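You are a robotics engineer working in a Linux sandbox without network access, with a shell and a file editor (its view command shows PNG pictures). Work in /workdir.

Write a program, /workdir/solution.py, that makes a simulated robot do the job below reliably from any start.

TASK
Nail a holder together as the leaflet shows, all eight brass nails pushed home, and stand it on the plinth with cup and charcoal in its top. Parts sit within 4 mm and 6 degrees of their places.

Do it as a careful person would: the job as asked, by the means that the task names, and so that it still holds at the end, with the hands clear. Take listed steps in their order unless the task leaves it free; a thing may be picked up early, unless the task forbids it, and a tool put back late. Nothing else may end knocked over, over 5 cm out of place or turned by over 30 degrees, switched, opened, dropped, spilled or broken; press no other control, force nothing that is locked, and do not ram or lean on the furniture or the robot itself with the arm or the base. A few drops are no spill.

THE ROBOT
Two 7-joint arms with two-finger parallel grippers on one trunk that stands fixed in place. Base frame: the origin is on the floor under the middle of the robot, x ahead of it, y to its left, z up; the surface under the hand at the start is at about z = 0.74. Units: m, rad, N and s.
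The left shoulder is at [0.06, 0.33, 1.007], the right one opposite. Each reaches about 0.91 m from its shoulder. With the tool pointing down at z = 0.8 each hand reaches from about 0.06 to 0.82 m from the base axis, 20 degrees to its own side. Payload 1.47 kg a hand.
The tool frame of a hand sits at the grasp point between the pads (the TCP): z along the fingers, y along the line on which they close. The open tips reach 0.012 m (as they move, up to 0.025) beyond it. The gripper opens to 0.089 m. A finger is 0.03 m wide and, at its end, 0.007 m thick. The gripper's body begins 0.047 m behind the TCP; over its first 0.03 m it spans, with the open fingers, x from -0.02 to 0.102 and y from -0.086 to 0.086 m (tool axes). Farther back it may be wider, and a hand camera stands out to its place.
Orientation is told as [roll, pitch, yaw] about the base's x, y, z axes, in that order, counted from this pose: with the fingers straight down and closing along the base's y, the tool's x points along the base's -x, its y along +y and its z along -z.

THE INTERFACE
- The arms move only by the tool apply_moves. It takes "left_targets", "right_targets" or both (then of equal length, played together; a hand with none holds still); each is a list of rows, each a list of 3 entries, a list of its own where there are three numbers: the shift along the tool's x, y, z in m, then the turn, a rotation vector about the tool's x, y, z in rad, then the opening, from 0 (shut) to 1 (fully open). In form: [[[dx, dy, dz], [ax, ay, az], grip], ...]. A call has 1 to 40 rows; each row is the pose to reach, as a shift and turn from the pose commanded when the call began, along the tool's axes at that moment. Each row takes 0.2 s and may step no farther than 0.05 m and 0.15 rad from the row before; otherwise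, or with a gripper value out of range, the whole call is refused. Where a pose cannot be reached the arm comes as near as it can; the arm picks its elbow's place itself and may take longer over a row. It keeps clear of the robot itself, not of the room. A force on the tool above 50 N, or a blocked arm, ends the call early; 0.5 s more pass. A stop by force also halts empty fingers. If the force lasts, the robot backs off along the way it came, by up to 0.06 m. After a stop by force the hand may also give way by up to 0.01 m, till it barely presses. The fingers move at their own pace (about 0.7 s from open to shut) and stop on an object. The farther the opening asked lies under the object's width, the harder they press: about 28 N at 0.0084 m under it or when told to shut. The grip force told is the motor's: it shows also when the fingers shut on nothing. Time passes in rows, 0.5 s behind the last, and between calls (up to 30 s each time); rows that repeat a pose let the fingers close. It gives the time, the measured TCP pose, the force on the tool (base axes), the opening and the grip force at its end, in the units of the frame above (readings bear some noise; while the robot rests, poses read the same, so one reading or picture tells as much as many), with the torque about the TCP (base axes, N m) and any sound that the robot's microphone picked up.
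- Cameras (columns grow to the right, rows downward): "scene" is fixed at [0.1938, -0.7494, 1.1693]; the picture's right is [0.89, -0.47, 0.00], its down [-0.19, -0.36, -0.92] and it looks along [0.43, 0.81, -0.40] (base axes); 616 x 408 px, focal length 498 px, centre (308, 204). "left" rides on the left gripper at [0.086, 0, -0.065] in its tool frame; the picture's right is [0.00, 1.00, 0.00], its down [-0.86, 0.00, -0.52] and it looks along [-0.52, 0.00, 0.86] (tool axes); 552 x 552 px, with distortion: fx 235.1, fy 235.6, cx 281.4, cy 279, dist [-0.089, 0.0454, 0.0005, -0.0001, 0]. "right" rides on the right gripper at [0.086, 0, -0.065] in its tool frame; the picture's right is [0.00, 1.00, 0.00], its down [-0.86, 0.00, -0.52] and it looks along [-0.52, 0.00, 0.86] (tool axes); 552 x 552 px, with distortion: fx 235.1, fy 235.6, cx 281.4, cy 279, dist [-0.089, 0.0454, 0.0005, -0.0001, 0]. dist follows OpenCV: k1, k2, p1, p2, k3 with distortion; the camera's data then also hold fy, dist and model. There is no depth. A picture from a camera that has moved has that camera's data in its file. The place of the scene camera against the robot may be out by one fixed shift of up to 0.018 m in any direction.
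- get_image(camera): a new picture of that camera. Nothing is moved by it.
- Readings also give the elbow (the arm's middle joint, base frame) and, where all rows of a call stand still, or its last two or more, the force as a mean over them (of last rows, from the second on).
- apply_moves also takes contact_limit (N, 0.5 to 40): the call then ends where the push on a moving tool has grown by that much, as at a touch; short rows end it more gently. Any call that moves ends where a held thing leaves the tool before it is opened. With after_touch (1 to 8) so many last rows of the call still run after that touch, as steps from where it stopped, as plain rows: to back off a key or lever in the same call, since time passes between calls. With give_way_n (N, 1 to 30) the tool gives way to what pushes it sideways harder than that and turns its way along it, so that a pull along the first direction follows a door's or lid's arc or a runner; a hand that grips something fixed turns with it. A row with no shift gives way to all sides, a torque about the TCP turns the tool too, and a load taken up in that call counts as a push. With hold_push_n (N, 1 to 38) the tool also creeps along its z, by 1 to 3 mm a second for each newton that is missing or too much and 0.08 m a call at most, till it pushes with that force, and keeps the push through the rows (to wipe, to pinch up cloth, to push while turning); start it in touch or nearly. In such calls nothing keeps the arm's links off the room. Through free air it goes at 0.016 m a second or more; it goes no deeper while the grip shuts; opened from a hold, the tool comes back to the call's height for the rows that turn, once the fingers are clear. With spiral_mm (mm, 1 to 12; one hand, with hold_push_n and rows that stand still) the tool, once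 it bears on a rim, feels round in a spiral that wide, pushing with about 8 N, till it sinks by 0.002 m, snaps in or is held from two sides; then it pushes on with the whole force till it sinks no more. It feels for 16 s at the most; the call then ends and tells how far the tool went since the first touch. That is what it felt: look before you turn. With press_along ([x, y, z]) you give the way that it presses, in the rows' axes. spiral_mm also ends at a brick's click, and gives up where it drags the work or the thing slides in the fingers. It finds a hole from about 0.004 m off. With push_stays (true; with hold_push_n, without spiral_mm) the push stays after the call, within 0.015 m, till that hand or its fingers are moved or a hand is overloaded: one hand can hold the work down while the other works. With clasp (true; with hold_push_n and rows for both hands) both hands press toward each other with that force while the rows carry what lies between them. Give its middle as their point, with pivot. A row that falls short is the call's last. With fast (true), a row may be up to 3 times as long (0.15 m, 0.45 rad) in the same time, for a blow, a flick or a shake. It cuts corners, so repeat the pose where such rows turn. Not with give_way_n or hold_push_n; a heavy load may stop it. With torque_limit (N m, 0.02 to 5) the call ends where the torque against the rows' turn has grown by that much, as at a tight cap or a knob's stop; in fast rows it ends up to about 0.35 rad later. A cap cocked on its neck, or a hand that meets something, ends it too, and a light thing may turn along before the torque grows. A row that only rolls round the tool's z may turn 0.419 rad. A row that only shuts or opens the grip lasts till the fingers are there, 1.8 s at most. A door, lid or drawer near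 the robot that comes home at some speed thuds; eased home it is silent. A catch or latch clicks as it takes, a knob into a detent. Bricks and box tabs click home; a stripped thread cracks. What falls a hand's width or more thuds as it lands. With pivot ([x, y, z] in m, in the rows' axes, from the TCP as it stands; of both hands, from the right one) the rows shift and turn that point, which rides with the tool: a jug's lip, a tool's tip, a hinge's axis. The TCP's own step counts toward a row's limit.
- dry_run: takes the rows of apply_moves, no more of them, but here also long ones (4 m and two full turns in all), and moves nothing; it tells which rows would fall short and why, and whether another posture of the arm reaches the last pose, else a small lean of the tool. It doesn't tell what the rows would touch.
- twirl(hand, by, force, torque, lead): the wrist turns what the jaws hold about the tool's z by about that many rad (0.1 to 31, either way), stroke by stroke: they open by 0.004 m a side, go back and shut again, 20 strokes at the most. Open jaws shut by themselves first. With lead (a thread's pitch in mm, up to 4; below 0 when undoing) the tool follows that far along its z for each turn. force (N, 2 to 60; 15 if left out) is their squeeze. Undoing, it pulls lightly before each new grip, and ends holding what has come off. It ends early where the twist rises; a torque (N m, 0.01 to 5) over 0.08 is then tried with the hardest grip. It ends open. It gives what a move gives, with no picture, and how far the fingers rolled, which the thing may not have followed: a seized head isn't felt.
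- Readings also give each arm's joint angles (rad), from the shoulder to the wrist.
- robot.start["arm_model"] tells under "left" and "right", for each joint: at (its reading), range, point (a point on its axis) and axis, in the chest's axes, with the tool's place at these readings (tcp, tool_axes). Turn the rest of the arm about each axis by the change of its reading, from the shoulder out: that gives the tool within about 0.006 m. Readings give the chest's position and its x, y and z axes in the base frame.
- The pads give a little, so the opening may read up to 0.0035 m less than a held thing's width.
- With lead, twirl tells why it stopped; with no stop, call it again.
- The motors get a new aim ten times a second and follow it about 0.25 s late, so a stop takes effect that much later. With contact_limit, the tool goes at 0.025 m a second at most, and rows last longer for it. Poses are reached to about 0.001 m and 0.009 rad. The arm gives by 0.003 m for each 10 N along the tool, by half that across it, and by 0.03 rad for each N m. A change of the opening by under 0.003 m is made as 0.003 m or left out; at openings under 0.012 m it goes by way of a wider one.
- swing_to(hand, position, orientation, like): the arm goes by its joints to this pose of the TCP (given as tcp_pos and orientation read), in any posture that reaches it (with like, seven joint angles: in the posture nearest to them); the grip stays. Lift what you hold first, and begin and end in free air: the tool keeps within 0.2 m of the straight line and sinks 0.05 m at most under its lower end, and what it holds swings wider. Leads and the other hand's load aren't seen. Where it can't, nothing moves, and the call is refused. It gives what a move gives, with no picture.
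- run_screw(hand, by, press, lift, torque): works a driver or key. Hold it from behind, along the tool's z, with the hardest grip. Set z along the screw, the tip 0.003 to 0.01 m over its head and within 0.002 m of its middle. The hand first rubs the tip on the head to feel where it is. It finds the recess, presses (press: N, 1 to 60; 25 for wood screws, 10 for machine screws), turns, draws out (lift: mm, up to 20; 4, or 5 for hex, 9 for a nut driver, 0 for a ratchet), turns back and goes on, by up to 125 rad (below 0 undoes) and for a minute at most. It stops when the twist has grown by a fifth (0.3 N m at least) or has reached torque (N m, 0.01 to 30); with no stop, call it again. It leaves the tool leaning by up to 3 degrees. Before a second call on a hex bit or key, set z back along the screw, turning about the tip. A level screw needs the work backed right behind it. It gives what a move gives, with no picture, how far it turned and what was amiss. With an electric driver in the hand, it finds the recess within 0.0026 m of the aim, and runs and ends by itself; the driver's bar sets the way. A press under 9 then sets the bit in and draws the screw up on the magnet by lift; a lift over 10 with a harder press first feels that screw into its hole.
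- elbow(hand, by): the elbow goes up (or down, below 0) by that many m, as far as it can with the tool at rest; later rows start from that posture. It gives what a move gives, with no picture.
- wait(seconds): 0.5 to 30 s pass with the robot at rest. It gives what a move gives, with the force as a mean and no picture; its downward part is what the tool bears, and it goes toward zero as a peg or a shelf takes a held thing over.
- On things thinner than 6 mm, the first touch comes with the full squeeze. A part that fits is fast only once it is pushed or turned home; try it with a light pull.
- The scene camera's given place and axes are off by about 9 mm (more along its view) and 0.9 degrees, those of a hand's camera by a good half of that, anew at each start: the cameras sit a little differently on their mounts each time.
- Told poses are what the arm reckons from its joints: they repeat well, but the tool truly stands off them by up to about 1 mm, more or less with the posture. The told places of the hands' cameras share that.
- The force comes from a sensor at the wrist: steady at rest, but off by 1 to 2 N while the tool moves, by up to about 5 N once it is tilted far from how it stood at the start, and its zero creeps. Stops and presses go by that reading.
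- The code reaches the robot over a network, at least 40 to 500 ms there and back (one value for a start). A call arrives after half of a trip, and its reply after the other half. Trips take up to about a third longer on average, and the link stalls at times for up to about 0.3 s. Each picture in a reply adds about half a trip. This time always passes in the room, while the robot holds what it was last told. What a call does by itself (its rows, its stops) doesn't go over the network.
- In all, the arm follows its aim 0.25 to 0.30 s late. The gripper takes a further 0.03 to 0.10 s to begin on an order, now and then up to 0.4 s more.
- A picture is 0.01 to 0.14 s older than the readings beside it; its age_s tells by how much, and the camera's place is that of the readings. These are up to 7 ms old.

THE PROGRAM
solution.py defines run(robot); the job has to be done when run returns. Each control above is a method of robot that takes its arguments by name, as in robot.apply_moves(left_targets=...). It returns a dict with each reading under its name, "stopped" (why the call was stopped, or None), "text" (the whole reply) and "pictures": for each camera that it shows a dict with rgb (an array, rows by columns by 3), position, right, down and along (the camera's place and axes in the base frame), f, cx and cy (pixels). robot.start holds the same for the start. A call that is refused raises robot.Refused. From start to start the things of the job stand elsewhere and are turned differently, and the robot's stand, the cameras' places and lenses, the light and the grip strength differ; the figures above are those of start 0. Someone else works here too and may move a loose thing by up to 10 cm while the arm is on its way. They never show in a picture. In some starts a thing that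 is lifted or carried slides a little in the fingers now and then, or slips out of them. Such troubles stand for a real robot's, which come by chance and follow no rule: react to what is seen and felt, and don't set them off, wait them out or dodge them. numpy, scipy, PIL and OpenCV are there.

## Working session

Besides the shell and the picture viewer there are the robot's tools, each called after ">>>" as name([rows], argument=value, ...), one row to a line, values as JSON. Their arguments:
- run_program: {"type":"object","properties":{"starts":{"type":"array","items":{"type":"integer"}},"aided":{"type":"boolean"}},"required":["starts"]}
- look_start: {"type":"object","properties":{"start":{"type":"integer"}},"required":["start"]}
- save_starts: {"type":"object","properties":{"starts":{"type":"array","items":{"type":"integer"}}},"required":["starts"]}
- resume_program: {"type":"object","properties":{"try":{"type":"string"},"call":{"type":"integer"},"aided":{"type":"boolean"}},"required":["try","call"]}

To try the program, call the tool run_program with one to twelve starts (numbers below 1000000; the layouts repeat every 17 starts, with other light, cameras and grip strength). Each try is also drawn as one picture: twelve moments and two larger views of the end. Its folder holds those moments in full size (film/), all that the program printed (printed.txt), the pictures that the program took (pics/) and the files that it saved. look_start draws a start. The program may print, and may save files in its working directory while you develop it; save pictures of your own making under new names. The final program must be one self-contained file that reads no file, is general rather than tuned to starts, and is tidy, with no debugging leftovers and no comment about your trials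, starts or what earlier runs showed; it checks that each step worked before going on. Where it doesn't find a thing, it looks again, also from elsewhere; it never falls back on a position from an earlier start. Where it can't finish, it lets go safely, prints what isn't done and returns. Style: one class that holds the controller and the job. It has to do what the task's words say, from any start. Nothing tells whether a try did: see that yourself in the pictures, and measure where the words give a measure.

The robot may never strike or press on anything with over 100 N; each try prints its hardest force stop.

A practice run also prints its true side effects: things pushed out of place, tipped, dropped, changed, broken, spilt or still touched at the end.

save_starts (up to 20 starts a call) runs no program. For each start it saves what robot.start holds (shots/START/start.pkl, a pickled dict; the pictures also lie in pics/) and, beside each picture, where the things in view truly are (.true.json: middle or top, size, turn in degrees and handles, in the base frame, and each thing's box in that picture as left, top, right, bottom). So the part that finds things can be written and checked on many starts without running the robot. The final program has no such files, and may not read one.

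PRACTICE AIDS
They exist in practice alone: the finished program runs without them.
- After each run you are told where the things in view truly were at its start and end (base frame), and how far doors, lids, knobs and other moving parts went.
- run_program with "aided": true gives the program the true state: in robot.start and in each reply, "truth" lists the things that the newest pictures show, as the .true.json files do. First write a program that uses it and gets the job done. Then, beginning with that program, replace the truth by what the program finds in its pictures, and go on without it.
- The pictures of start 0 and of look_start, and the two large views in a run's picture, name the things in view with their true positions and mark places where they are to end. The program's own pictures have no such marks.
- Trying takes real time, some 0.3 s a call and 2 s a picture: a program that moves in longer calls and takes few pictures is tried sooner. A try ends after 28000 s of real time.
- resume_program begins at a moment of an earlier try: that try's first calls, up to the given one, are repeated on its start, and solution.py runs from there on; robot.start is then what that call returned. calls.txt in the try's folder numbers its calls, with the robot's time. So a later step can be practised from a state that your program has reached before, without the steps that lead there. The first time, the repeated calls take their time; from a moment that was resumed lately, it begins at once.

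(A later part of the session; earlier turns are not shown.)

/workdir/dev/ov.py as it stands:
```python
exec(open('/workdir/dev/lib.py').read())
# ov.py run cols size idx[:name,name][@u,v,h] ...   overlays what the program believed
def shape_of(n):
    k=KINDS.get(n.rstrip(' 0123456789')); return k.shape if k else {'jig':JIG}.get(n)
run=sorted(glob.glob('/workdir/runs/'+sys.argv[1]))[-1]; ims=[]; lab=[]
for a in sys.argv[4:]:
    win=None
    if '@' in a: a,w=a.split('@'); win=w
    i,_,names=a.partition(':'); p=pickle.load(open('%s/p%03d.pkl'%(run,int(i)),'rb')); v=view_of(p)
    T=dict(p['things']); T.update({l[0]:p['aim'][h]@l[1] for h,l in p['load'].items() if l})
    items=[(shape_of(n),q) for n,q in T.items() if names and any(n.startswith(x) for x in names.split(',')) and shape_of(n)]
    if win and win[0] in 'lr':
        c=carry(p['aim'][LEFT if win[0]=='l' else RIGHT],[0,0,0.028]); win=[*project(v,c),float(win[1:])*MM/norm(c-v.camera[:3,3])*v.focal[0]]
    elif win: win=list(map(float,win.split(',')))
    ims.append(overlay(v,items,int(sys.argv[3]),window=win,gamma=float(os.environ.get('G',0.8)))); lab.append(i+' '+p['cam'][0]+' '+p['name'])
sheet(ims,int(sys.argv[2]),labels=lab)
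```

```bash
cd /workdir && cat src/e_fallen.py src/d_view.py
```

```text
# Fallen things in pictures. They may lie in any way, so their edges are first found in space.

def edge_planes(view, items):
    """For each pixel, the normal of the plane through the eye and the edge there, at most 1 long. Known edges are left out."""
    gx, gy = cv2.Sobel(view.tone, -1, 1, 0) / 8, cv2.Sobel(view.tone, -1, 0, 1) / 8
    xx, yy, xy = (cv2.GaussianBlur(dot(a, b), (0, 0), 0.8) for a, b in ((gx, gx), (gy, gy), (gx, gy)))
    angle = np.arctan2(2 * xy, xx - yy) / 2
    strength = view.free * np.hypot(xx - yy, 2 * xy) / (cv2.dilate(xx + yy, np.ones((5, 5))) + 0.001)
    for item in items:
        samples = edge_samples(item.shape, max(item.size / 300, MM))
        for pixel in project(view, carry(item.pose, samples.points[visible_edges(view, samples, item.pose, solids_of(items))])):
            cv2.circle(strength, pixel.round().astype(int).tolist(), 2, 0, -1)
    pixels = ground_grid((0, 0), angle.shape[::-1], 1)
    normals = unit(np.cross(rays_of(view, pixels), rays_of(view, pixels + np.dstack([-np.sin(angle), np.cos(angle)]))))
    return (normals.reshape(angle.shape + (3,)) * np.sqrt(strength)[..., None]).astype(np.float32)


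def edge_cloud(views, planes, items, low, high):
    """Points in free air at which the views agree on an edge, and the directions of these edges."""
    cloud = []
    for z in TABLE_TOP + np.arange(4, 190, 3) * MM:
        points = at_height(ground_grid(low, high, 2 * MM), z)
        normals = np.stack([sample(image, project(view, points)) / (1 + (norm(points - view.camera[:3, 3])[..., None] / 0.4) ** 8)
                            for view, image in zip(views, planes)], 2)
        votes = dot(normals, normals).sum(2)
        points, normals, votes = points[votes > 1.5], normals[votes > 1.5], votes[votes > 1.5]
        spread, axes = np.linalg.eigh(normals.transpose(0, 2, 1) @ normals)
        cloud.append(np.c_[points, axes[:, :, 0], votes - 100 * spread[:, 0]][gaps(points, items) > 3 * MM])
    cloud = np.vstack(cloud)
    cloud = cloud[np.argsort(-cloud[:, 6])[:2000]]
    return cloud[:, :3], cloud[:, 3:6]


def air_at(points, items):
    """How far points are from the things, below 0 inside them. The stands have slots and count as hollow."""
    return np.minimum(gaps(points, [item for item in items if item.name not in STANDS]), gaps(points, items).clip(0))


def poses_from(rotations, positions):
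    poses = np.tile(np.eye(4), (len(positions), 1, 1))
    poses[:, :3, :3], poses[:, :3, 3] = rotations, positions
    return poses


def frames_on(points, directions, count, chance):
    """Poses on edges chosen by chance, with x along the edge."""
    pick = chance.integers(len(points), size=count)
    x = directions[pick] * chance.choice((-1, 1), (count, 1))
    y = unit(np.cross(x, chance.normal(size=(count, 3))))
    return poses_from(np.stack([x, y, np.cross(x, y)], 2), points[pick])


def search_fallen(views, shape, items, low, high, chance):
    """The likeliest poses of a shape that lies in any way among the known things, between two corners."""
    planes = [edge_planes(view, items) for view in views]
    maps = [distance_transform_edt(norm(image) < 0.75, return_indices=True) for image in planes]
    maps = [np.dstack([unit(image)[tuple(index)] * view.free[..., None], distance]).astype(np.float32)
            for view, image, (distance, index) in zip(views, planes, maps)]
    cloud, samples = edge_cloud(views, planes, items, low, high), edge_samples(shape)
    if not len(cloud[0]):
        return []
    few, cell = np.linspace(0, len(samples.points) - 1, 90).astype(int), 5 * MM
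    grid = np.array([at_height(ground_grid(low, high, cell), TABLE_TOP + z) for z in np.arange(-0.03, 0.2, cell)])
    air = air_at(grid, items)

    def merits(poses, blur):
        turned, total, weights = poses[:, :3, :3].transpose(0, 2, 1), 0, 0.5
        points, along = samples.points[few] @ turned + poses[:, None, :3, 3], samples.along[few] @ turned
        for view, image in zip(views, maps):
            edge, toward = sample(image, project(view, points)), view.camera[:3, 3] - poses[:, :3, 3]
            facing = (samples.faces[few] @ (turned @ toward[..., None])[..., 0].T).max(1).T > 0
            miss = (edge[..., 3] / blur) ** 2 + (dot(edge[..., :3], along) / (0.1 + 0.02 * blur)) ** 2
            weight = norm(edge[..., :3]) / (1 + (norm(toward)[:, None] / 0.35) ** 8)
            total, weights = total + (weight * facing * np.exp(-miss)).mean(1), weights + weight.mean(1)
        lowest = map_coordinates(air, (points - grid[0, 0, 0]).T[::-1] / cell, order=1, mode="nearest").min(0)
        return total / weights / (1 + (lowest / MM / (blur + 3)) ** 4)

    def best_of(poses, merit, count):
        rivals = ((cdist(poses[:, :3, 3], poses[:, :3, 3]) < 15 * MM) & (merit > merit[:, None])).sum(1)
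        return poses[np.argsort(-merit * 0.95 ** rivals)[:count]]

    batches = (frames_on(*cloud, 4000, chance) @ np.linalg.inv(frames_on(samples.points, samples.along, 4000, chance)) for _ in range(20))
    kept = np.vstack([poses[np.argsort(-merits(poses, 7))[:60]] for poses in batches])
    kept = best_of(kept, merits(kept, 7), 360)
    for blur in (7, 6, 5, 5, 4, 4, 3, 3, 2.5, 2.5, 2, 2):
        steps = (chance.normal(0, blur * MM / 2, (len(kept), 30, 6)) * np.linspace(0, 1.4, 30)[:, None]).reshape(-1, 6)
        turns = Rotation.from_rotvec(1.5 * steps[:, 3:] / norm(shape.corners).mean()).as_matrix()
        poses = np.repeat(kept, 30, 0) @ poses_from(turns, steps[:, :3])
        merit = merits(poses, blur).reshape(-1, 30)
        kept = best_of(poses[30 * np.arange(len(kept)) + merit.argmax(1)], merit.max(1), int(0.8 * len(kept)))
    return list(kept)


def weighed_fit(views, shape, pose, spread, items, trust):
    """A fitted pose and its merit, which is low if the shape is mostly hidden, floats or sticks in something."""
    around, samples = solids_of(items), edge_samples(shape, 5 * MM)
    pose, agreement, _ = fit_pose(views, shape, pose, spread, around, (4, 3, 2, 1.5))
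    seen, unscreened = (sum(len(visible_edges(view, samples, pose, solids_at(shape, pose) + screens)) for view in views)
                        for screens in (around, []))
    lowest = air_at(carry(pose, np.vstack([shape.corners, samples.points, 0.7 * shape.corners + 0.3 * shape.corners.mean(0)])), items).min()
    twin = any(item.shape is shape and norm(item.pose[:3, 3] - pose[:3, 3]) < 5 * MM for item in items)
    return pose, 0 if twin else trust * agreement * (seen / (unscreened + 1)) ** 0.3 / (1 + (lowest / (6 * MM)) ** 4)


# Pictures. A view holds a picture, its lens, the poses of tool and camera, and the solids of the other hand.

def project(view, points, camera=None):
    camera = view.camera if camera is None else camera
    local = (points - camera[:3, 3]) @ camera[:3, :3]
    depth = np.maximum(local[..., 2], 1e-4)
    x, y = np.clip(local[..., 0] / depth, -3, 3), np.clip(local[..., 1] / depth, -3, 3)
    k1, k2, p1, p2, k3 = view.dist
    r = np.minimum(x * x + y * y, view.widest)
    gain = 1 + r * (k1 + r * (k2 + r * k3))
    bent = np.stack([x * gain + 2 * p1 * x * y + p2 * (r + 2 * x * x), y * gain + p1 * (r + 2 * y * y) + 2 * p2 * x * y], -1)
    return bent * view.focal + view.centre


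def sample(image, pixels):
    flat = pixels.reshape(len(pixels), -1, 2).astype(np.float32)
    return cv2.remap(image, flat, None, cv2.INTER_LINEAR).reshape(pixels.shape[:-1] + image.shape[2:])


def free_of_hand(view, margin):
    """The pixels that the hand itself doesn't cover."""
    free = np.zeros(view.rgb.shape[:2], np.float32)
    free[4:-4, 4:-4] = 1
    grid = np.stack(np.meshgrid(np.arange(0, free.shape[1], 4), np.arange(0, free.shape[0], 4)), -1) + 1.5
    eye = view.camera[:3, 3]
    covered = hidden(eye, eye + 0.3 * rays_of(view, grid), solids_at(hand_shape(view.width, margin), view.tool))
    covered = cv2.resize(covered.reshape(grid.shape[:2]).astype(np.float32), free.shape[::-1])
    return free * (covered < 0.3)


def rays_of(view, pixels):
    lens = np.array([[view.focal[0], 0, view.centre[0]], [0, view.focal[1], view.centre[1]], [0, 0, 1]])
    flat = cv2.undistortPointsIter(np.reshape(pixels, (-1, 1, 2)).astype(float), lens, view.dist, None, None, (3, 20, 1e-4))
    return unit(np.c_[flat[:, 0], np.ones(len(flat))] @ view.camera[:3, :3].T)


def in_sight(view, points, solids=()):
    if not len(points):
        return np.zeros(0, bool)
    seen = sample(view.free, project(view, points)) > 0.99
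    seen[seen] = ~hidden(view.camera[:3, 3], points[seen], list(solids) + view.partner)
    return seen


def visible_edges(view, samples, pose, solids):
    points = carry(pose, samples.points)
    facing = dot(samples.faces @ pose[:3, :3].T, unit(view.camera[:3, 3] - points)[:, None])
    index = np.flatnonzero(facing.max(1) > 0.12)
    return index[in_sight(view, points[index], solids)]


def find_edges(view, points, along, reach):
    """For points on model edges: the nearby picture edge, the measure across it, and its strength from 0 to 1.

    The unit of length is a pixel or, close by, 0.6 mm.
    """
    pixels = project(view, points)
    scale = np.maximum(0.6 * MM * view.focal[0] / norm(points - view.camera[:3, 3]), 1)[:, None]
    tangent = unit(project(view, points + along * MM) - pixels) * scale
    across = tangent[:, ::-1] * [1, -1]
    steps = np.arange(-reach - 1, reach + 1.1, 0.5)
    line = pixels[:, None] + steps[:, None] * across[:, None]
    profile = sum(sample(view.tone, line + k * tangent[:, None]) for k in (-1.5, -0.5, 0.5, 1.5)) / 4
    slope = norm(profile[:, 2:] - profile[:, :-2])
    before, here, after, steps = slope[:, :-2], slope[:, 1:-1], slope[:, 2:], steps[2:-2]
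    merit = np.sqrt(here) * (here >= before) * (here > after) * np.exp(-(steps / reach) ** 2)
    rows, best = np.arange(len(pixels)), merit.argmax(1)
    before, here, after = before[rows, best], here[rows, best], after[rows, best]
    offset = steps[best] + np.clip(0.25 * (after - before) / np.maximum(2 * here - before - after, 1e-6), -0.25, 0.25)
    strength = np.clip((here - 0.015) / 0.06, 0, 1) * (merit[rows, best] > 0)
    return pixels + offset[:, None] * across, across / scale ** 2, strength


def solve(misfit, weights, spread, tolerance, start):
    """Robust least squares for small changes that are expected within their spread."""
    change = start.copy()
    base = misfit(change)
    slopes = np.stack([(misfit(change + step) - base) / 1e-5 for step in 1e-5 * np.eye(len(change))], 1)
    prior = np.diag(1 / np.square(spread))
    for _ in range(6):
        trust = weights / (1 + ((base + slopes @ (change - start)) / tolerance) ** 2) ** 2
        change = start - np.linalg.solve(slopes.T @ (slopes * trust[:, None]) + prior, slopes.T @ (base * trust) + prior @ start)
    return change


def nudge(change):
    return shift(*change[:3]) @ turn(*change[3:6])


def nudged(pose, change, frame=None):
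    """A pose shifted along a frame's axes and turned about them; without one, the base axes at the pose's own origin."""
    frame = shift(*pose[:3, 3]) if frame is None else frame
    return frame @ nudge(change) @ inverse(frame) @ pose


def told_camera(picture):
    told = np.eye(4)
    told[:3, :3] = Rotation.from_matrix(np.transpose([picture["right"], picture["down"], picture["along"]])).as_matrix()
    return placed(told, picture["position"])


def make_view(picture, mount, correction, width, margin):
    rgb = np.asarray(picture["rgb"], np.float32)
    told = told_camera(picture)
    view = SimpleNamespace(rgb=rgb, tone=cv2.GaussianBlur(np.sqrt(rgb + 8) / 5, (0, 0), 0.6), width=width, partner=[],
                           told=told, camera=told @ correction, tool=told @ inverse(mount),
                           dist=np.array(picture.get("dist", np.zeros(5)), float),
                           focal=np.array([picture["f"], picture.get("fy", picture["f"])]),
                           centre=np.array([picture["cx"], picture["cy"]]) - 0.5)
    view.widest = 1.3 * np.sum((view.centre / view.focal) ** 2)
    view.free = free_of_hand(view, margin)
    return view


def fit_pose(views, shape, pose, spread, around=(), reaches=(5, 3, 2, 1.5), frame=None, calibrate=False):
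    """Lays a shape's edges on those in the views.

    The spread says how far the pose may move and turn in the frame. Gives the pose, the share
    of the edges that agree, and (when calibrating) what is to be added to the cameras' poses.
    """
    samples = edge_samples(shape, 2 * MM)
    spread = np.maximum(np.r_[spread, [5 * MM] * 3 + [0.01] * 3] if calibrate else spread, 1e-7) * 0.3
    change, agreement = np.zeros(len(spread)), 0.0

    def camera(view, c):
        return view.camera @ nudge(c[6:]) if calibrate else view.camera

    def misfit(c):
        points = carry(nudged(pose, c, frame), samples.points)
        return np.concatenate([dot(project(v, points[i], camera(v, c)) - at, across) for v, i, at, across, _ in found])

    for reach in reaches:
        now, found = nudged(pose, change, frame), []
        for view in views:
            trial = SimpleNamespace(**{**vars(view), "camera": camera(view, change)})
            index = visible_edges(trial, samples, now, solids_at(shape, now) + list(around))
            if len(index):
                found.append((view, index) + find_edges(trial, carry(now, samples.points[index]),
                                                        samples.along[index] @ now[:3, :3].T, reach))
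        if sum(len(f[1]) for f in found) < 20:
            return pose, 0.0, np.eye(4)
        strength = np.concatenate([f[4] for f in found])
        change = solve(misfit, strength, spread, 0.6 * reach, change)
        agreement = np.mean(strength * np.exp(-misfit(change) ** 2))
    return nudged(pose, change, frame), agreement, nudge(change[6:]) if calibrate else np.eye(4)


def ground_grid(low, high, cell):
    return np.stack(np.meshgrid(np.arange(low[0], high[0], cell), np.arange(low[1], high[1], cell)), -1)


def at_height(grid, z):
    return np.concatenate([grid, np.full(grid.shape[:-1] + (1,), z)], -1)


def grain_at(views, grid, z):
    """How the pictures' edges run on a level plane: doubled directions, at most 1 long."""
    total, count = np.zeros(grid.shape, np.float32), np.zeros(grid.shape[:2], np.float32)
    for view in views:
        pixels = project(view, at_height(grid, z))
        plan = cv2.GaussianBlur(sample(view.tone, pixels), (0, 0), 0.7)
        gx, gy = cv2.Sobel(plan, -1, 1, 0) / 8, cv2.Sobel(plan, -1, 0, 1) / 8
        xx, yy, xy = dot(gx, gx), dot(gy, gy), dot(gx, gy)
        weight = cv2.erode(sample(view.free, pixels), np.ones((5, 5))) / (1 + (norm(at_height(grid, z) - view.camera[:3, 3]) / 0.4) ** 4)
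        total += np.dstack([xx - yy, 2 * xy]) * (weight / (xx + yy + 0.002))[..., None]
        count += weight
    return total / (count[..., None] + 0.05)


def search(views, shape, rest, low, high, yaws, count, cell=2.5 * MM):
    """The likeliest poses of a shape that lies as in rest, anywhere between two corners and at any of the yaws."""
    lying = moved(shape, rest)
    samples = edge_samples(lying, 2 * cell)
    upper = (samples.faces[:, :, 2].max(1) > 0.45) & ~hidden(np.array([0, 0, 50.0]), samples.points, lying.solids)
    points, along = samples.points[upper], samples.along[upper]
    size = int(norm(points[:, :2]).max() / cell) + 2
    grid = ground_grid(np.asarray(low[:2]) - size * cell, np.asarray(high[:2]) + size * cell, cell)
    levels = np.round(points[:, 2] / (1.6 * cell))
    grain = {level: grain_at(views, grid, points[levels == level, 2].mean()).transpose(2, 0, 1).copy() for level in set(levels)}
    rows, columns = grid.shape[0] - 2 * size, grid.shape[1] - 2 * size
    scores = np.zeros((len(yaws), rows, columns), np.float32)
    for score, yaw in zip(scores, yaws):
        cells = np.round(carry(turn(z=yaw), points)[:, :2] / cell).astype(int) + size
        for (i, j), level, angle in zip(cells, levels, 2 * (np.arctan2(along[:, 1], along[:, 0]) + yaw)):
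            window = grain[level][:, j:j + rows, i:i + columns]
            score -= cv2.addWeighted(window[0], np.cos(angle), window[1], np.sin(angle), 0)
    poses = []
    for _ in range(count):
        k, j, i = np.unravel_index(scores.argmax(), scores.shape)
        poses.append((scores[k, j, i] / len(points), shift(*grid[j + size, i + size]) @ turn(z=yaws[k]) @ rest))
        scores[abs(wrap(yaws - yaws[k])) < 0.5, max(j - 6, 0):j + 7, max(i - 6, 0):i + 7] = -np.inf
    return poses


def jig_in(view, guess, far, yaws):
    """The jig's pose as one view shows it, and how well it agrees."""
    found = [hit for up in np.arange(-18, 19, 6) * MM
             for hit in search([view], JIG, shift(z=guess[2, 3] + up), guess[:3, 3] - far, guess[:3, 3] + far,
                               heading(guess) + yaws, 1, 3 * MM)]
    fits = [fit_pose([view], JIG, pose, [0.02] * 3 + [0.03] * 3, reaches=(7, 5, 4, 3, 2, 1.5))[:2]
            for _, pose in sorted(found, key=lambda hit: -hit[0])[:3]]
    return max(fits, key=lambda fit: fit[1])


def calibrated(views, jig):
    """From one hand's views at several yaws: the jig's pose, their agreement, and how the camera sits off its told pose."""
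    fits = [(view,) + jig_in(view, jig, 0.036, np.arange(-2, 3) * DEG) for view in views]
    fits = [(view.told, inverse(view.camera) @ pose) for view, pose, agreement in fits if agreement > 0.8 * max(f[2] for f in fits)]
    corners = JIG.corners[::8]

    def misfit(c):
        return np.ravel([carry(told @ nudge(c[6:]) @ seen, corners) - carry(nudged(jig, c), corners) for told, seen in fits]) / MM

    change = np.zeros(12)
    for tolerance in (20, 2):
        change = solve(misfit, 0.1, np.r_[0.02, 0.02, 1e-6, 1e-6, 1e-6, 0.03, [8 * MM] * 3, [0.01] * 3], tolerance, change)
    for view in views:
        view.camera = view.told @ nudge(change[6:])
    jig, agreement, more = fit_pose(views, JIG, nudged(jig, change), [0.01, 0.01, 0, 0, 0, 0.02], calibrate=True)
    return jig, agreement, nudge(change[6:]) @ more
```

```bash
cd /workdir && cat dev/lib.py && cat dev/t_fallen.py && python3 dev/ov.py 028_start42 3 500 43:trough 44:trough 45:trough 46:trough 47:trough
```

```text
import glob,pickle,sys,time,os
for f in sorted(glob.glob('/workdir/src/[a-z]_*.py')): pass
exec(''.join(open(f).read() for f in sorted(glob.glob('/workdir/src/[a-z]_*.py'))))
np.set_printoptions(suppress=True,linewidth=200)
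def load(run): return [pickle.load(open(f,'rb')) for f in sorted(glob.glob(run+'/p[0-9]*.pkl'))]
def overlay(view,items,S=600,pad=15,gamma=0.7,others=(),window=None,spacing=2*MM):
    uv=[]; sol=sum((solids_at(s,p) for s,p in items),[])+list(others)
    for s,p in items:
        sm=edge_samples(s,spacing); i=visible_edges(view,sm,p,sol); uv.append(project(view,carry(p,sm.points[i])))
    uv=np.vstack(uv) if uv else np.zeros((0,2))
    if window is not None: c=np.array(window[:2]); h=window[2]
    elif len(uv): c=(uv.min(0)+uv.max(0))/2; h=(uv.max(0)-uv.min(0)).max()/2+pad
    else: c=np.array([276,276]); h=276
    k=S/(2*h); im=cv2.warpAffine((255*(view.rgb[:,:,::-1]/255.)**gamma).astype(np.uint8),np.array([[k,0,-(c[0]-h)*k],[0,k,-(c[1]-h)*k]]),(S,S),flags=cv2.INTER_CUBIC)
    for q in (uv-c+h)*k: cv2.circle(im,(int(q[0]*8),int(q[1]*8)),7,(255,255,0),-1,cv2.LINE_AA,3)
    return im
def sheet(ims,cols,name='tmp/m.png',labels=None):
    ims=[np.ascontiguousarray(i) for i in ims]
    if labels is not None:
        for i,l in zip(ims,labels): cv2.putText(i,str(l),(4,16),0,0.5,(0,255,255),1,cv2.LINE_AA)
    H=max(i.shape[0] for i in ims); W=max(i.shape[1] for i in ims)
    ims=[cv2.copyMakeBorder(i,0,H-i.shape[0],0,W-i.shape[1],0) for i in ims]
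    while len(ims)%cols: ims.append(np.zeros_like(ims[0]))
    cv2.imwrite('/workdir/'+name,np.vstack([np.hstack(ims[i:i+cols]) for i in range(0,len(ims),cols)]))
def shapefit(make,par,pose,views,spread,mount=None,reaches=(5,4,3,2,2,1.5,1.5),perview=False,others=(),pspread=3.0):
    names=list(par); p0=np.array([par[n] for n in names],float); n=len(names)
    base=make(**par); sm=edge_samples(base,2*MM); E=base.edges[sm.edge]
    sp=np.r_[spread,[pspread*MM]*n,[0.005]*3+[0.01]*3 if mount is not None else [1e-7]*6,([0.0003]*3+[0.001]*3)*len(views) if perview else []]
    x=np.zeros(len(sp)); cams=[v.camera.copy() for v in views]; cache={}
    def shp(x):
        key=x[6:6+n].tobytes()
        if key not in cache: cache[key]=make(**dict(zip(names,p0+x[6:6+n]/MM)))
        return cache[key]
    def pts(x):
        C=shp(x).corners; return carry(pose@nudge(x),C[E[:,0]]*(1-sm.part)+C[E[:,1]]*sm.part)
    def cam(x,k): return cams[k]@nudge(x[6+n:12+n])@(nudge(x[12+n+6*k:]) if perview else np.eye(4))
    for reach in reaches:
        P=pts(x); T=pose@nudge(x); obs=[]; sm.points=carry(inverse(T),P)
        for k,v in enumerate(views):
            v.camera=cam(x,k); i=visible_edges(v,sm,T,solids_at(shp(x),T)+list(others))
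            if len(i): obs.append((k,i)+find_edges(v,P[i],sm.along[i]@T[:3,:3].T,reach))
        def mis(x):
            P=pts(x); return np.concatenate([dot(project(views[k],P[i],cam(x,k))-f,a) for k,i,f,a,w in obs])
        w=np.concatenate([o[4] for o in obs]); x=solve(mis,w,sp,reach*0.6,x); r=mis(x)
    print('n',len(r),'score',(w*np.exp(-r*r)).mean().round(3),'med',np.median(abs(r[w>0.5])).round(3))
    for k,v in enumerate(views): v.camera=cam(x,k)
    out={k:round(float(v),2) for k,v in zip(names,p0+x[6:6+n]/MM)}; T=pose@nudge(x)
    print(out,(T[:3,3]/MM).round(1),(rotvec(T)/DEG).round(2)); 
    if mount is not None: print('mount',(x[6+n:12+n]*1000).round(2))
    return out,T
MOUNT = shift(0.0868, 0.0007, -0.0643) @ turn(y=-31.1 * DEG) @ turn(z=90 * DEG)
def survey_run(s): return sorted(glob.glob('/workdir/runs/00[567]_start%d'%s))[-1]
def all_truth(P):
    out=[]
    for p in P:
        for t in p['truth'] or []:
            if not any(t['name']==u['name'] and norm(np.array(t['centre'])-u['centre'])<0.004 for u in out): out.append(t)
    return out
def view_of(p,corr=None,margin=None):
    v=make_view(p,inverse(p['tool'])@told_camera(p),inverse(told_camera(p))@p['camera'] if corr is None else corr,p['width'],(margin or 2.5)*MM); v.hand=p['cam']
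    if 'widths' in p: o=OTHER[v.hand]; v.partner=solids_of([hand_at(p['aim'][o],p['widths'][o])])
    return v
def survey(s):
    P=load(survey_run(s)); C=pickle.load(open('/workdir/tmp/cal.pkl','rb'))[s]
    return [view_of(p,C[p['cam']][1]) for p in P],C[LEFT][0],all_truth(P)
def true_things(T,J):
    o=[('jig',JIG,J)]
    for t in T:
        c=t['centre']; B=shift(c[0],c[1],0.74); y=t.get('yaw',0)*DEG; n=t['name']
        if n=='small plinth': o.append(('plinth',PLINTH,B@turn(z=y)))
        if n=='tin cup': o.append(('cup',CUP,B@turn(z=y)))
        if n=='charcoal tablet': o.append(('charcoal',CHARCOAL,B))
        if n=='nail block': o.append(('nail block',NAIL_BLOCK,B@turn(z=y+np.pi/2)))
        if n=='slotted block': o.append(('slotted',SLOTTED_BLOCK,B@turn(z=y)))
        if n=='panel rest': o.append(('rack',RACK,B@turn(z=y+np.pi/2)))
        if n=='leaflet': o.append(('leaflet',LEAFLET,B@turn(z=y+np.pi/2)@shift(-0.0975)))
        if n=='drilled side panel': o.append(('side',SIDE_PANEL,B@turn(z=y+np.pi)@SIDE_REST))
        if n=='drilled keyhole panel': o.append(('face',FACE_PANEL,B@turn(z=y+np.pi)@FACE_REST))
    return o
def known_solids(s,V,J,T):
    O=true_things(T,J)
    if not any(o[0]=='leaflet' for o in O):
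        c=J[:2,3]; p=search(V,LEAFLET,shift(z=0.74),c+(0.05,-0.15),c+(0.25,0.15),np.arange(-10,11,2)*DEG,1,5*MM)[0][1]
        O.append(('leaflet',LEAFLET,fit_pose(V,LEAFLET,p,[0.01,0.01,0.001,0.002,0.002,0.1],solids_at(JIG,J))[0]))
    return O,sum((solids_at(o[1],o[2]) for o in O),[])
class _Fake:
    def __init__(s,n): s.start=pickle.load(open('/workdir/shots/%d/start.pkl'%n,'rb'))
def offline_job(s):
    self=Job(_Fake(s)); O=pickle.load(open('/workdir/tmp/O%d.pkl'%s,'rb')); n={}
    SH={'jig':JIG,'plinth':PLINTH,'cup':CUP,'charcoal':CHARCOAL,'nail block':NAIL_BLOCK,'slotted':SLOTTED_BLOCK,'rack':RACK,'leaflet':LEAFLET,'side':SIDE_PANEL,'face':FACE_PANEL}
    for k,p in O:
        n[k]=n.get(k,0)+1
        self.note({'side':'side panel %d'%n[k],'face':'keyhole panel %d'%n[k],'slotted':'slotted block'}.get(k,k),SH[k],p@CHARCOAL_REST if k=='charcoal' else p)
    self.note('borders',BORDERS,self.things['jig'].pose)
    for i,p in enumerate(pickle.load(open('/workdir/tmp/N%d.pkl'%s,'rb'))): self.note('nail %d'%(i+1),NAIL,p)
    return self
Job.log=lambda *a:None
def eul(p): return '%s %s'%((p[:3,3]/MM).round(),(Rotation.from_matrix((p@DOWN)[:3,:3]).as_euler('xyz')/DEG).round())
def restored(path):
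    import io
    d = {k: v for k, v in globals().items() if isinstance(v, SimpleNamespace) and k.isupper()}
    for k, v in KINDS.items():
        d['kind ' + k] = v
        for i, g in enumerate(v.all_grips): d['grip %s %d' % (k, i)] = g
    class U(pickle.Unpickler):
        def persistent_load(s, k): return d[k]
    self = Job.__new__(Job); vars(self).update(U(open(path,'rb')).load()); return self
exec(open('/workdir/dev/lib.py').read())
ims=[]
for s in map(int,sys.argv[2:]):
    self=restored(sorted(glob.glob('runs/017_start%d/state*.pkl'%s))[0])
    P=load('runs/017_start%d'%s)[1:13]; A=[view_of(p,self.correction[p['cam']]) for p in P]
    for drop in ('cup','charcoal','side panel 1'):
        it=self.things[drop]; O=self.others(drop); c=it.pose[:2,3]; V=sorted(A,key=lambda v:norm(v.camera[:2,3]-c))[:5]
        t=time.time(); K=search_fallen(V,it.shape,O,c-0.2,c+0.2,self.chance)
        F=[fit_pose(V,it.shape,k,LOOSE,solids_of(O),(4,3,2,1.5))[:2] for k in K]
        ok=[cdist(carry(p,it.shape.corners),carry(it.pose,it.shape.corners)).min(1).max()<0.006 for p,a in F]
        print(s,drop,round(time.time()-t),''.join('+-'[not o] for o in ok),max([round(f[1],2) for f,o in zip(F,ok) if o],default=0),max([round(f[1],2) for f,o in zip(F,ok) if not o],default=0),'true',round(fit_pose(V,it.shape,it.pose,LOOSE,solids_of(O),(4,3,2,1.5))[1],2),eul(inverse(it.pose)@F[0][0]@DOWN),flush=True)
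        ims.append(overlay(V[0],[(it.shape,F[0][0])],250))
sheet(ims,6,sys.argv[1])
```

View /workdir/tmp/m.png

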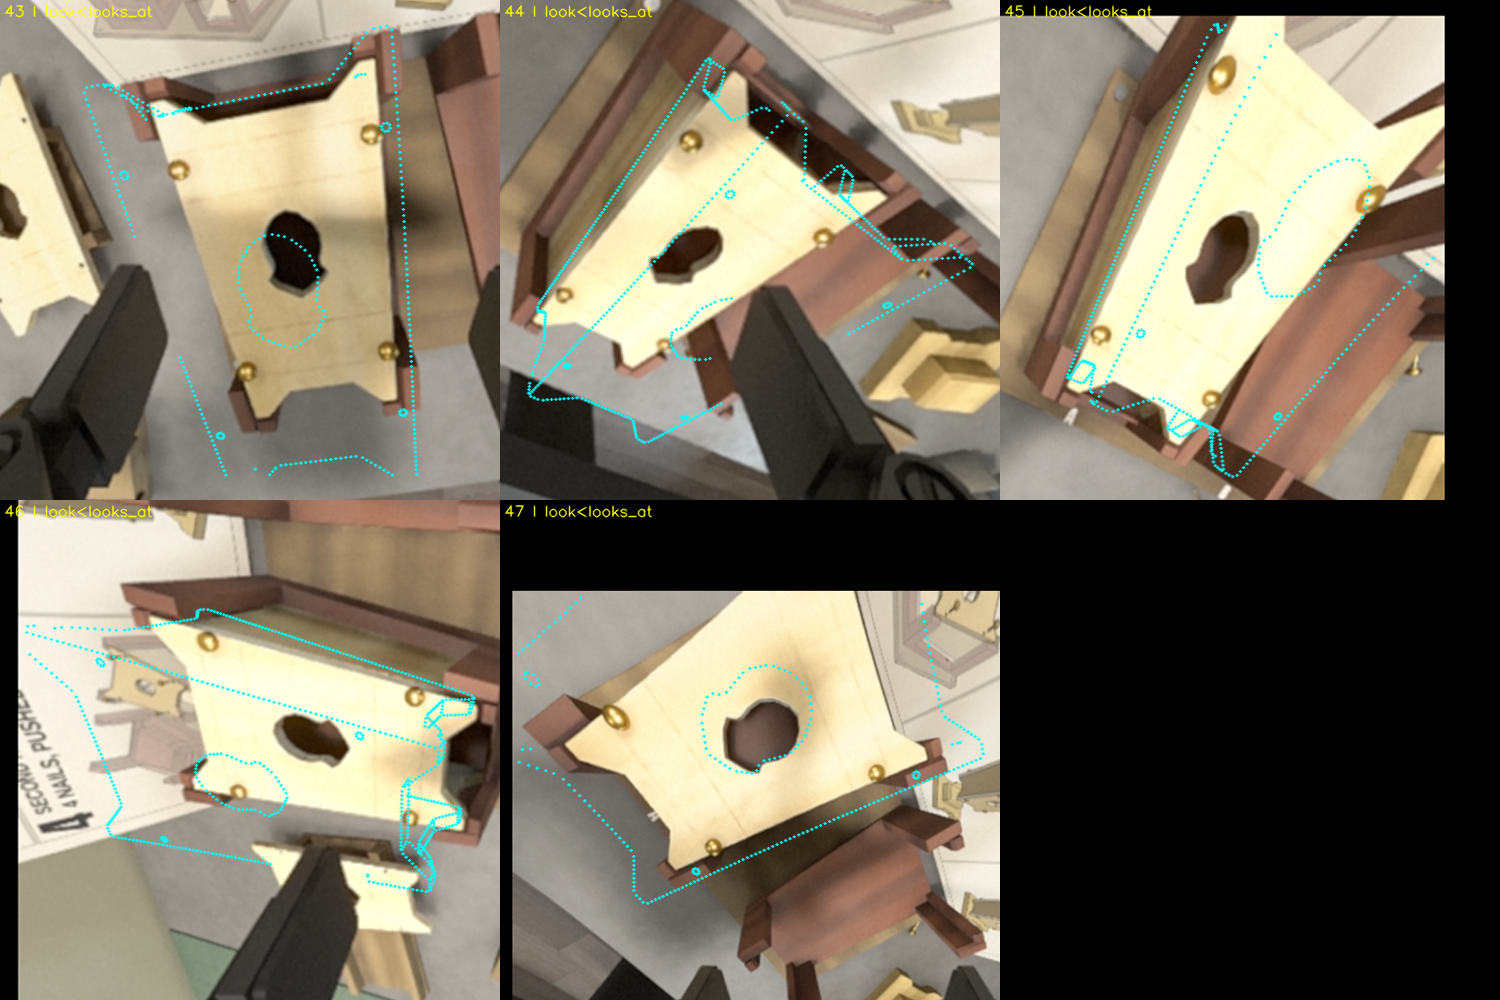

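```bash
cd /workdir && dev/L 028_start38 596 612 200 | grep -v pic; dev/G 028_start38 612 712 220 | grep -v "  press\|push?"; dev/L 028_start38 700 712 200; grep -h "force\|stopped" runs/028_start38/log.txt | grep -v CONTACT | cut -c1-260
```

```text
#596 1253s move l <[530.8 -97.3 868.8] [0 3.7 -179.9]> e [0.4 -0.6 0.6] F [-0.1 -0.7 1] w 0 23
#596 1253s pressed to 3.9063 [-0.1 -0.7 1] True
#597 1254s move l <[528.8 -97.6 894.8] [0 3.7 -179.9]> e [0 -1 -0] F [-0.1 -0.8 0] w 0 23.1
#597 1254s === STATE 597 after push nail 3 home in keyhole panel 2
#597 1254s === STEP push nail 4 home in keyhole panel 2
#597 1254s fetch nail 1 right 4.6 g432 left 1.0 g27 right 0.0 g1
#598 1276s move r <[450.9 -410.4 845.8] [20.5 43 -75.8]> e [-0.3 -0.3 -0] F [-0.1 1.2 -1] w 88.7 0.1
#599 1279s swing r <[279.3 -289.9 809] [0.1 20 -15.9]> e [0.2 -0.1 0] F [-1.1 0.6 0] w 88.7 0.1 q [-1.7 1.3 1.7 2.7 -1 1.5 -1.9]
#600 1279s refit nail 1 0.9523 <[283.7 -291 744.1] [90 0 73.3]> by [1.3924 -0.3594 -0.3758] [0.0012 0.0111 -0.8721] True
#601 1281s move r <[280.9 -290.3 808.8] [0.1 20.1 -16.6]> e [0.4 -0.2 0.2] F [-1.1 0.5 -0.1] w 15.6 0.1
#602 1285s move r <[280.1 -289.9 769.1] [0.1 20.1 -16.5]> e [-0.4 0.2 4] F [-1 0.4 0.1] w 15.6 0.1 stopped in row 8 (right hand): CONTACT
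#603 1286s move r <[280.1 -289.9 769.1] [0.1 20.1 -16.5]> e [-0.4 0.2 0] F [-0.9 0.4 -0.1] w 8.8 27.7
#604 1288s move r <[280.9 -290.5 808.4] [0.1 20 -16.6]> e [0.4 -0.4 -0.2] F [-1.1 0.5 -0.3] w 8.8 27.6
#605 1290s move l <[528.9 -97.5 894.5] [0 3.7 -179.9]> e [0.1 -0.9 -0.3] F [-0.1 -0.6 0.1] w 13.9 0
#606 1293s swing l <[420.4 170 959.8] [0.1 0.2 -180]> e [0.4 0 -0.2] F [-0.4 -0.8 0] w 13.9 0 q [0.5 -0.2 -0.1 2.3 -0 1.1 0.4]
#607 1295s swing r <[279.9 -289.4 805.1] [-14.1 27.6 -36.6]> e [-64.2 -0.2 -24.1] F [0.4 0.7 -0.4] w 0 22.5 q [-1.6 1.1 1.6 2.6 -0.8 1.5 -1.7] stopped (right hand): the held thing left the tool
#608 1297s wait r <[276.5 -289.8 804.9] [-14 27.6 -36.2]> e [0 0 0] F [-1.4 0.4 -0.2] w 0 23
#608 1297s TROUBLE the nail 1 slipped out of the right hand 
#608 1297s === STATE 608 trouble
#609 1299s swing l <[420.6 299.6 960.2] [-0.1 -0.2 -134.9]> e [0.6 -0.4 0.2] F [-0.2 -0.6 0.1] w 13.9 0.1 q [0.1 -0.4 -0 2.4 -0 1.1 0.9]
#610 1301s move r <[276.5 -289.7 804.9] [-14 27.6 -36.2]> e [0 0.1 0] F [-1.5 0.4 -0.1] w 88.7 0.1
#611 1302s move r <[276.3 -289.6 809.8] [-14 27.6 -36.2]> e [-0.2 0.2 -0.1] F [-1.5 0.4 -0.3] w 88.7 0
#612 1305s swing r <[314.7 -292.6 896.4] [-43.3 -14.5 -94]> e [0.2 0.6 0.3] F [-1.8 -0.4 0] w 88.7 0 q [-1 0.2 1.2 2.2 -0.1 1.6 -1.1]
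#630 1338s fallen nail 0.20 [318.38 -307.06 744.5] 0.94 <[317.8 -307.3 742] [-0 0 3.2]>
#630 1338s fetch fallen nail 10 left 10.3 g21 right 0.0 g0
#635 1361s refit fallen nail 10 0 <[317.8 -307.3 742] [-0 0 3.2]> by[0 0 0] [0 0 0] True
#635 1361s TROUBLE the fallen nail 10 isn't where it was 
#656 1404s fallen nail 0.17 [317.27 -307.81 744.5] 0.93 <[317.6 -307.2 742] [0 0 4.4]>
#656 1404s fetch fallen nail 11 left 10.3 g22 right 0.0 g1
#659 1420s refit fallen nail 11 0 <[317.6 -307.2 742] [-0 -0 169.4]> by[0 0 0] [0 0 0] True
#659 1420s TROUBLE the fallen nail 11 isn't where it was 
#685 1472s fallen nail 0.08 [381.58 -126.17 756.5] 0.24 <[381 -125 748.8] [162 77.8 145.3]>
#693 1498s fallen nail 0.08 [326.08 -202.67 757.67] 0.03 <[323 -196 748.2] [128.4 80.9 127.1]>
#701 1525s fallen nail 0.08 [399.58 -342.17 757.64] 0.11 <[401 -344.4 748.3] [-98.4 -15.2 0.9]>
#709 1548s fallen nail 0.08 [315.58 -306.17 744.5] 0.83 <[317.7 -307.5 742] [-0 -0 -11]>
#709 1548s fetch fallen nail 12 left 10.3 g20 right 0.0 g0
#709 1548s TROUBLE the left arm finds no free way 
#709 1548s fetch fallen nail 12 left 10.3 g20 right 0.0 g0
#709 1548s TROUBLE the left arm finds no free way 
#709 1548s fetch fallen nail 12 left 10.3 g20 right 0.0 g1
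#709 1548s TROUBLE the left arm finds no free way 
#700 1525s swing r <[391.9 -337.3 859.9] [0.1 -0.1 -30.8]> e [0.3 0.1 -0.4] F [-0.2 0.1 0.3] w 88.7 0 q [0.2 -0.3 -0.2 2.7 -0.1 0.8 -2.6] stops so far: 1, the hardest at 57 N
#701 1525s pic 121 r look<looks_at
#701 1525s fallen nail 0.0867 [399.583 -342.177 757.641] 0.1197 <[401 -344.4 748.3] [-98.4 -15.2 0.9]>
#702 1535s swing r <[307.9 -309.8 847] [0.2 -0.2 25.2]> e [0.7 0.3 -0.1] F [-0.1 0.3 0.1] w 88.7 0.2 q [1.2 -1.3 -1.1 2.9 -1.1 1.4 -2.7] stops so far: 1, the hardest at 57 N
#703 1535s pic 122 r look<looks_at
#704 1538s swing r <[373.8 -328.4 822.5] [0.2 -0.1 25.6]> e [0.2 0.1 -0.7] F [0.1 0.4 0.1] w 88.7 0.1 q [1.4 -1.3 -1.4 2.7 -1.2 1.4 -2.7] stops so far: 1, the hardest at 57 N
#705 1538s pic 123 r look<looks_at
#706 1544s swing r <[330.5 -299.5 870.5] [0 0.1 -154.6]> e [0 -0.4 -0.6] F [0 0.4 0.1] w 88.7 0.1 q [1.3 -1.3 -1.1 2.8 -1 1.4 0.5] stops so far: 1, the hardest at 57 N
#707 1544s pic 124 r look<looks_at
#708 1548s swing r <[332.1 -289.8 823.1] [0.1 0.1 -34.8]> e [0.5 0.1 -0.1] F [-0.2 0.4 0] w 88.7 0.1 q [1.4 -1.3 -1.3 2.8 -1.2 1.4 -1.5] stops so far: 1, the hardest at 57 N
#709 1548s pic 125 r look<looks_at
#709 1548s fallen nail 0.0852 [315.583 -306.177 744.5] 0.8321 <[317.7 -307.5 742] [-0 -0 -11]>
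#709 1548s fetch fallen nail 12 left 10.3 g20 right 0.0 g0
#709 1548s TROUBLE the left arm finds no free way 
#709 1548s === STATE 709 trouble
#709 1548s fetch fallen nail 12 left 10.3 g20 right 0.0 g0
#709 1548s TROUBLE the left arm finds no free way 
#709 1548s === STATE 709 trouble
#709 1548s fetch fallen nail 12 left 10.3 g20 right 0.0 g1
#709 1548s TROUBLE the left arm finds no free way 
#709 1548s === STATE 709 trouble
#55 140s   . move l <[311.2 292.1 844.4] [0.1 3.5 -99.4]> e [-0.1 -0.5 -10.8] F [0.2 0.1 0.1] w 0 22.4 stopped in row 3 (left hand): the held thing left the tool; the commanded pose is now the measured one
#166 392s   . move r <[518.9 -183 835.2] [-0.1 0.1 47.7]> e [0.3 -0.6 -0.1] F [0.2 0 -0.1] w 0 21.8 stopped in row 2 (right hand): the held thing left the tool; the commanded pose is now the measured one
#607 1295s   . swing r <[279.9 -289.4 805.1] [-14.1 27.6 -36.6]> e [-64.2 -0.2 -24.1] F [0.4 0.7 -0.4] w 0 22.5 q [-1.6 1.1 1.6 2.6 -0.8 1.5 -1.7] stopped (right hand): the held thing left the tool; the commanded pose is now the measured one
#658 1420s   . move l <[288 -263.3 807] [7.2 45.3 174.5]> e [-15.5 41.2 21.9] F [0 3.1 -0.7] w 88.7 0.1 left hand out of reach, approached as far as the arm can: row 8 (row 8: the arm would meet the other arm; short by 0.015 m and 0.0 rad) stops so far: 1, the
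```

```bash
cd /workdir && dev/L 028_start38 628 660 330 | grep -v "look<looks_at" | cut -c1-420; grep -n "57 N" runs/028_start38/log.txt | head -2 | cut -c1-500; python3 dev/ov.py 028_start38 3 450 $(grep -h "pic.*take<fetch" runs/028_start38/log.txt | tail -2 | awk '{print $5"@276,276,276"}')
```

```text
#629 1338s swing r <[317.7 -297.2 847.1] [-0.2 0.1 -83.9]> e [0.3 0.6 -0] F [-0.1 0.4 0] w 88.7 0.1 q [1.3 -1.3 -1.2 2.8 -1.1 1.4 -0.7]
#630 1338s fallen nail 0.2028 [318.389 -307.062 744.5] 0.9401 <[317.8 -307.3 742] [-0 0 3.2]>
#630 1338s fetch fallen nail 10 left 10.3 g21 right 0.0 g0
#631 1351s move l <[419.9 300.2 960.4] [-0.2 -0.1 -135.2]> e [-0.1 0.2 0.4] F [-0.4 -0.6 0] w 88.7 0.1
#632 1357s swing l <[278.2 47.1 958.8] [17.8 34.7 -135.2]> e [-0.1 -0.3 -0.2] F [0.8 0.8 -0.8] w 88.7 0 q [1 -0.4 0.3 2.6 -0.7 1 2.3]
#633 1359s swing l <[242.1 -136.2 839] [-0.2 40.1 -177.1]> e [-0.3 -0.6 -0.4] F [0.8 0.9 -0.6] w 88.7 0.1 q [1.5 0.3 -0 2.2 -1 0.9 2.2]
#634 1361s move l <[272.9 -224.1 808.3] [0.7 41.2 -176.4]> e [-36.9 83.7 30.8] F [-5.3 3.5 0.9] w 88.7 0.2 left hand out of reach, approached as far as the arm can: row 6 (row 6: the arm would meet the other arm; short by 0.018 m and 0.0 rad)
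#635 1361s pic 94 l take<fetch
#635 1361s refit fallen nail 10 0 <[317.8 -307.3 742] [-0 0 3.2]> by [0 0 0] [0 0 0] True
#635 1361s TROUBLE the fallen nail 10 isn't where it was 
#635 1361s === STATE 635 trouble
#636 1368s move l <[236 -116.9 847.9] [0 40.1 -177]> e [3.9 1 1.5] F [0.7 0.8 -0.7] w 88.7 0.1
#637 1370s swing l <[256.4 1.6 909.1] [-6.4 36.8 -162.8]> e [0.1 0.5 0.3] F [0.9 0.5 -0.5] w 88.7 0.1 q [1.4 -0.1 -0 2.4 -0.7 1.2 2.1]
#638 1373s swing l <[420.1 300 960.3] [0.1 -0 -135]> e [0.1 0 0.3] F [0 -0.9 0.1] w 88.7 0 q [0.2 -0.4 -0.1 2.4 -0.1 1.1 0.9]
#639 1375s swing r <[386.5 -321.6 933.8] [0.1 -0.2 -134.5]> e [0.4 0.3 -0.7] F [-0.3 0.3 -0.1] w 88.7 0 q [0.3 -0.5 -0.3 2.6 -0.1 1 -0.6]
#641 1379s swing r <[345.8 -217.2 957.8] [0.1 0.1 142.3]> e [-0.4 -0.4 -0.6] F [-0.2 0.2 -0.1] w 88.7 0 q [0.3 -0.6 0.1 2.6 0 1.1 1]
#643 1382s swing r <[251.4 -270.9 934.6] [0 0.2 -149.2]> e [0.4 0 0.1] F [0 0.2 -0.2] w 88.7 0.1 q [1.2 -1.4 -0.7 2.8 -0.7 1.6 0.5]
#645 1385s swing r <[253.7 -360.6 982.8] [0.3 0.2 -122.9]> e [-0.5 -0.3 0.5] F [-0.2 0.3 0] w 88.7 0.1 q [0.9 -1.4 -0.6 2.7 -0.6 1.8 -0.3]
#647 1388s swing r <[337.3 -359.1 934.7] [0.2 -0.1 166.2]> e [0.2 -0.3 0.2] F [0.2 0.6 0] w 88.7 0.1 q [0.2 -0.7 -0.2 2.7 -0.2 1.1 0.3]
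#649 1392s swing r <[316.6 -317.3 847] [0.2 0.2 86.6]> e [-0.1 -0.2 -0.1] F [-0.2 0.2 -0.2] w 88.7 0.1 q [-1.1 -1.3 1.2 2.8 1.1 1.4 0.8]
#651 1395s swing r <[345.1 -309.3 909.3] [-0.1 -0 176.6]> e [-0.1 0.1 -0.1] F [-0.2 0.4 0.1] w 88.7 0.1 q [-0.3 -0.6 0.4 2.7 0.3 1 -0.1]
#653 1400s swing r <[343.7 -278.8 871.4] [0.1 -0.1 -33.1]> e [0 -0.3 0.3] F [-0.2 0.1 -0.1] w 88.7 0.1 q [0.2 -0.5 -0 2.8 -0 0.8 -2.4]
#655 1404s swing r <[300.8 -307 871.4] [0.1 0.2 -3.5]> e [-0 -0.1 0.3] F [-0.1 0.2 0] w 88.7 0 q [1.2 -1.3 -1 2.8 -1 1.5 -2.2]
#656 1404s fallen nail 0.1737 [317.271 -307.812 744.5] 0.9312 <[317.6 -307.2 742] [0 0 4.4]>
#656 1404s fetch fallen nail 11 left 10.3 g22 right 0.0 g1
#657 1418s swing l <[243.2 -144.3 840.9] [0.2 39.9 169.6]> e [1 0.5 -0.1] F [0.8 1.3 -0.4] w 88.7 0.1 q [1.4 0.2 -0 2.2 -1.1 0.7 2.1]
#658 1420s move l <[288 -263.3 807] [7.2 45.3 174.5]> e [-15.5 41.2 21.9] F [0 3.1 -0.7] w 88.7 0.1 left hand out of reach, approached as far as the arm can: row 8 (row 8: the arm would meet the other arm; short by 0.015 m and 0.0 rad) stops so far: 1, the hardest at 57 N stopped in row 9 (right hand): the force on the tool pass
#659 1420s pic 104 l take<fetch
#659 1420s refit fallen nail 11 0 <[317.6 -307.2 742] [-0 -0 169.4]> by [0 0 0] [0 0 0] True
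#659 1420s TROUBLE the fallen nail 11 isn't where it was 
#659 1420s === STATE 659 trouble
#660 1427s move l <[244.9 -152.3 848.9] [4.7 43.9 172.2]> e [-0.4 -0.3 4.4] F [0.9 1.4 -0.5] w 88.7 0 stops so far: 1, the hardest at 57 N
980:#658 1420s   . move l <[288 -263.3 807] [7.2 45.3 174.5]> e [-15.5 41.2 21.9] F [0 3.1 -0.7] w 88.7 0.1 left hand out of reach, approached as far as the arm can: row 8 (row 8: the arm would meet the other arm; short by 0.015 m and 0.0 rad) stops so far: 1, the hardest at 57 N stopped in row 9 (right hand): the force on the tool passed its limit at 57 N (the readings are from after the stop) (hand on the other arm); the commanded pose is now the measured one
985:#660 1427s   . move l <[244.9 -152.3 848.9] [4.7 43.9 172.2]> e [-0.4 -0.3 4.4] F [0.9 1.4 -0.5] w 88.7 0 stops so far: 1, the hardest at 57 N
```

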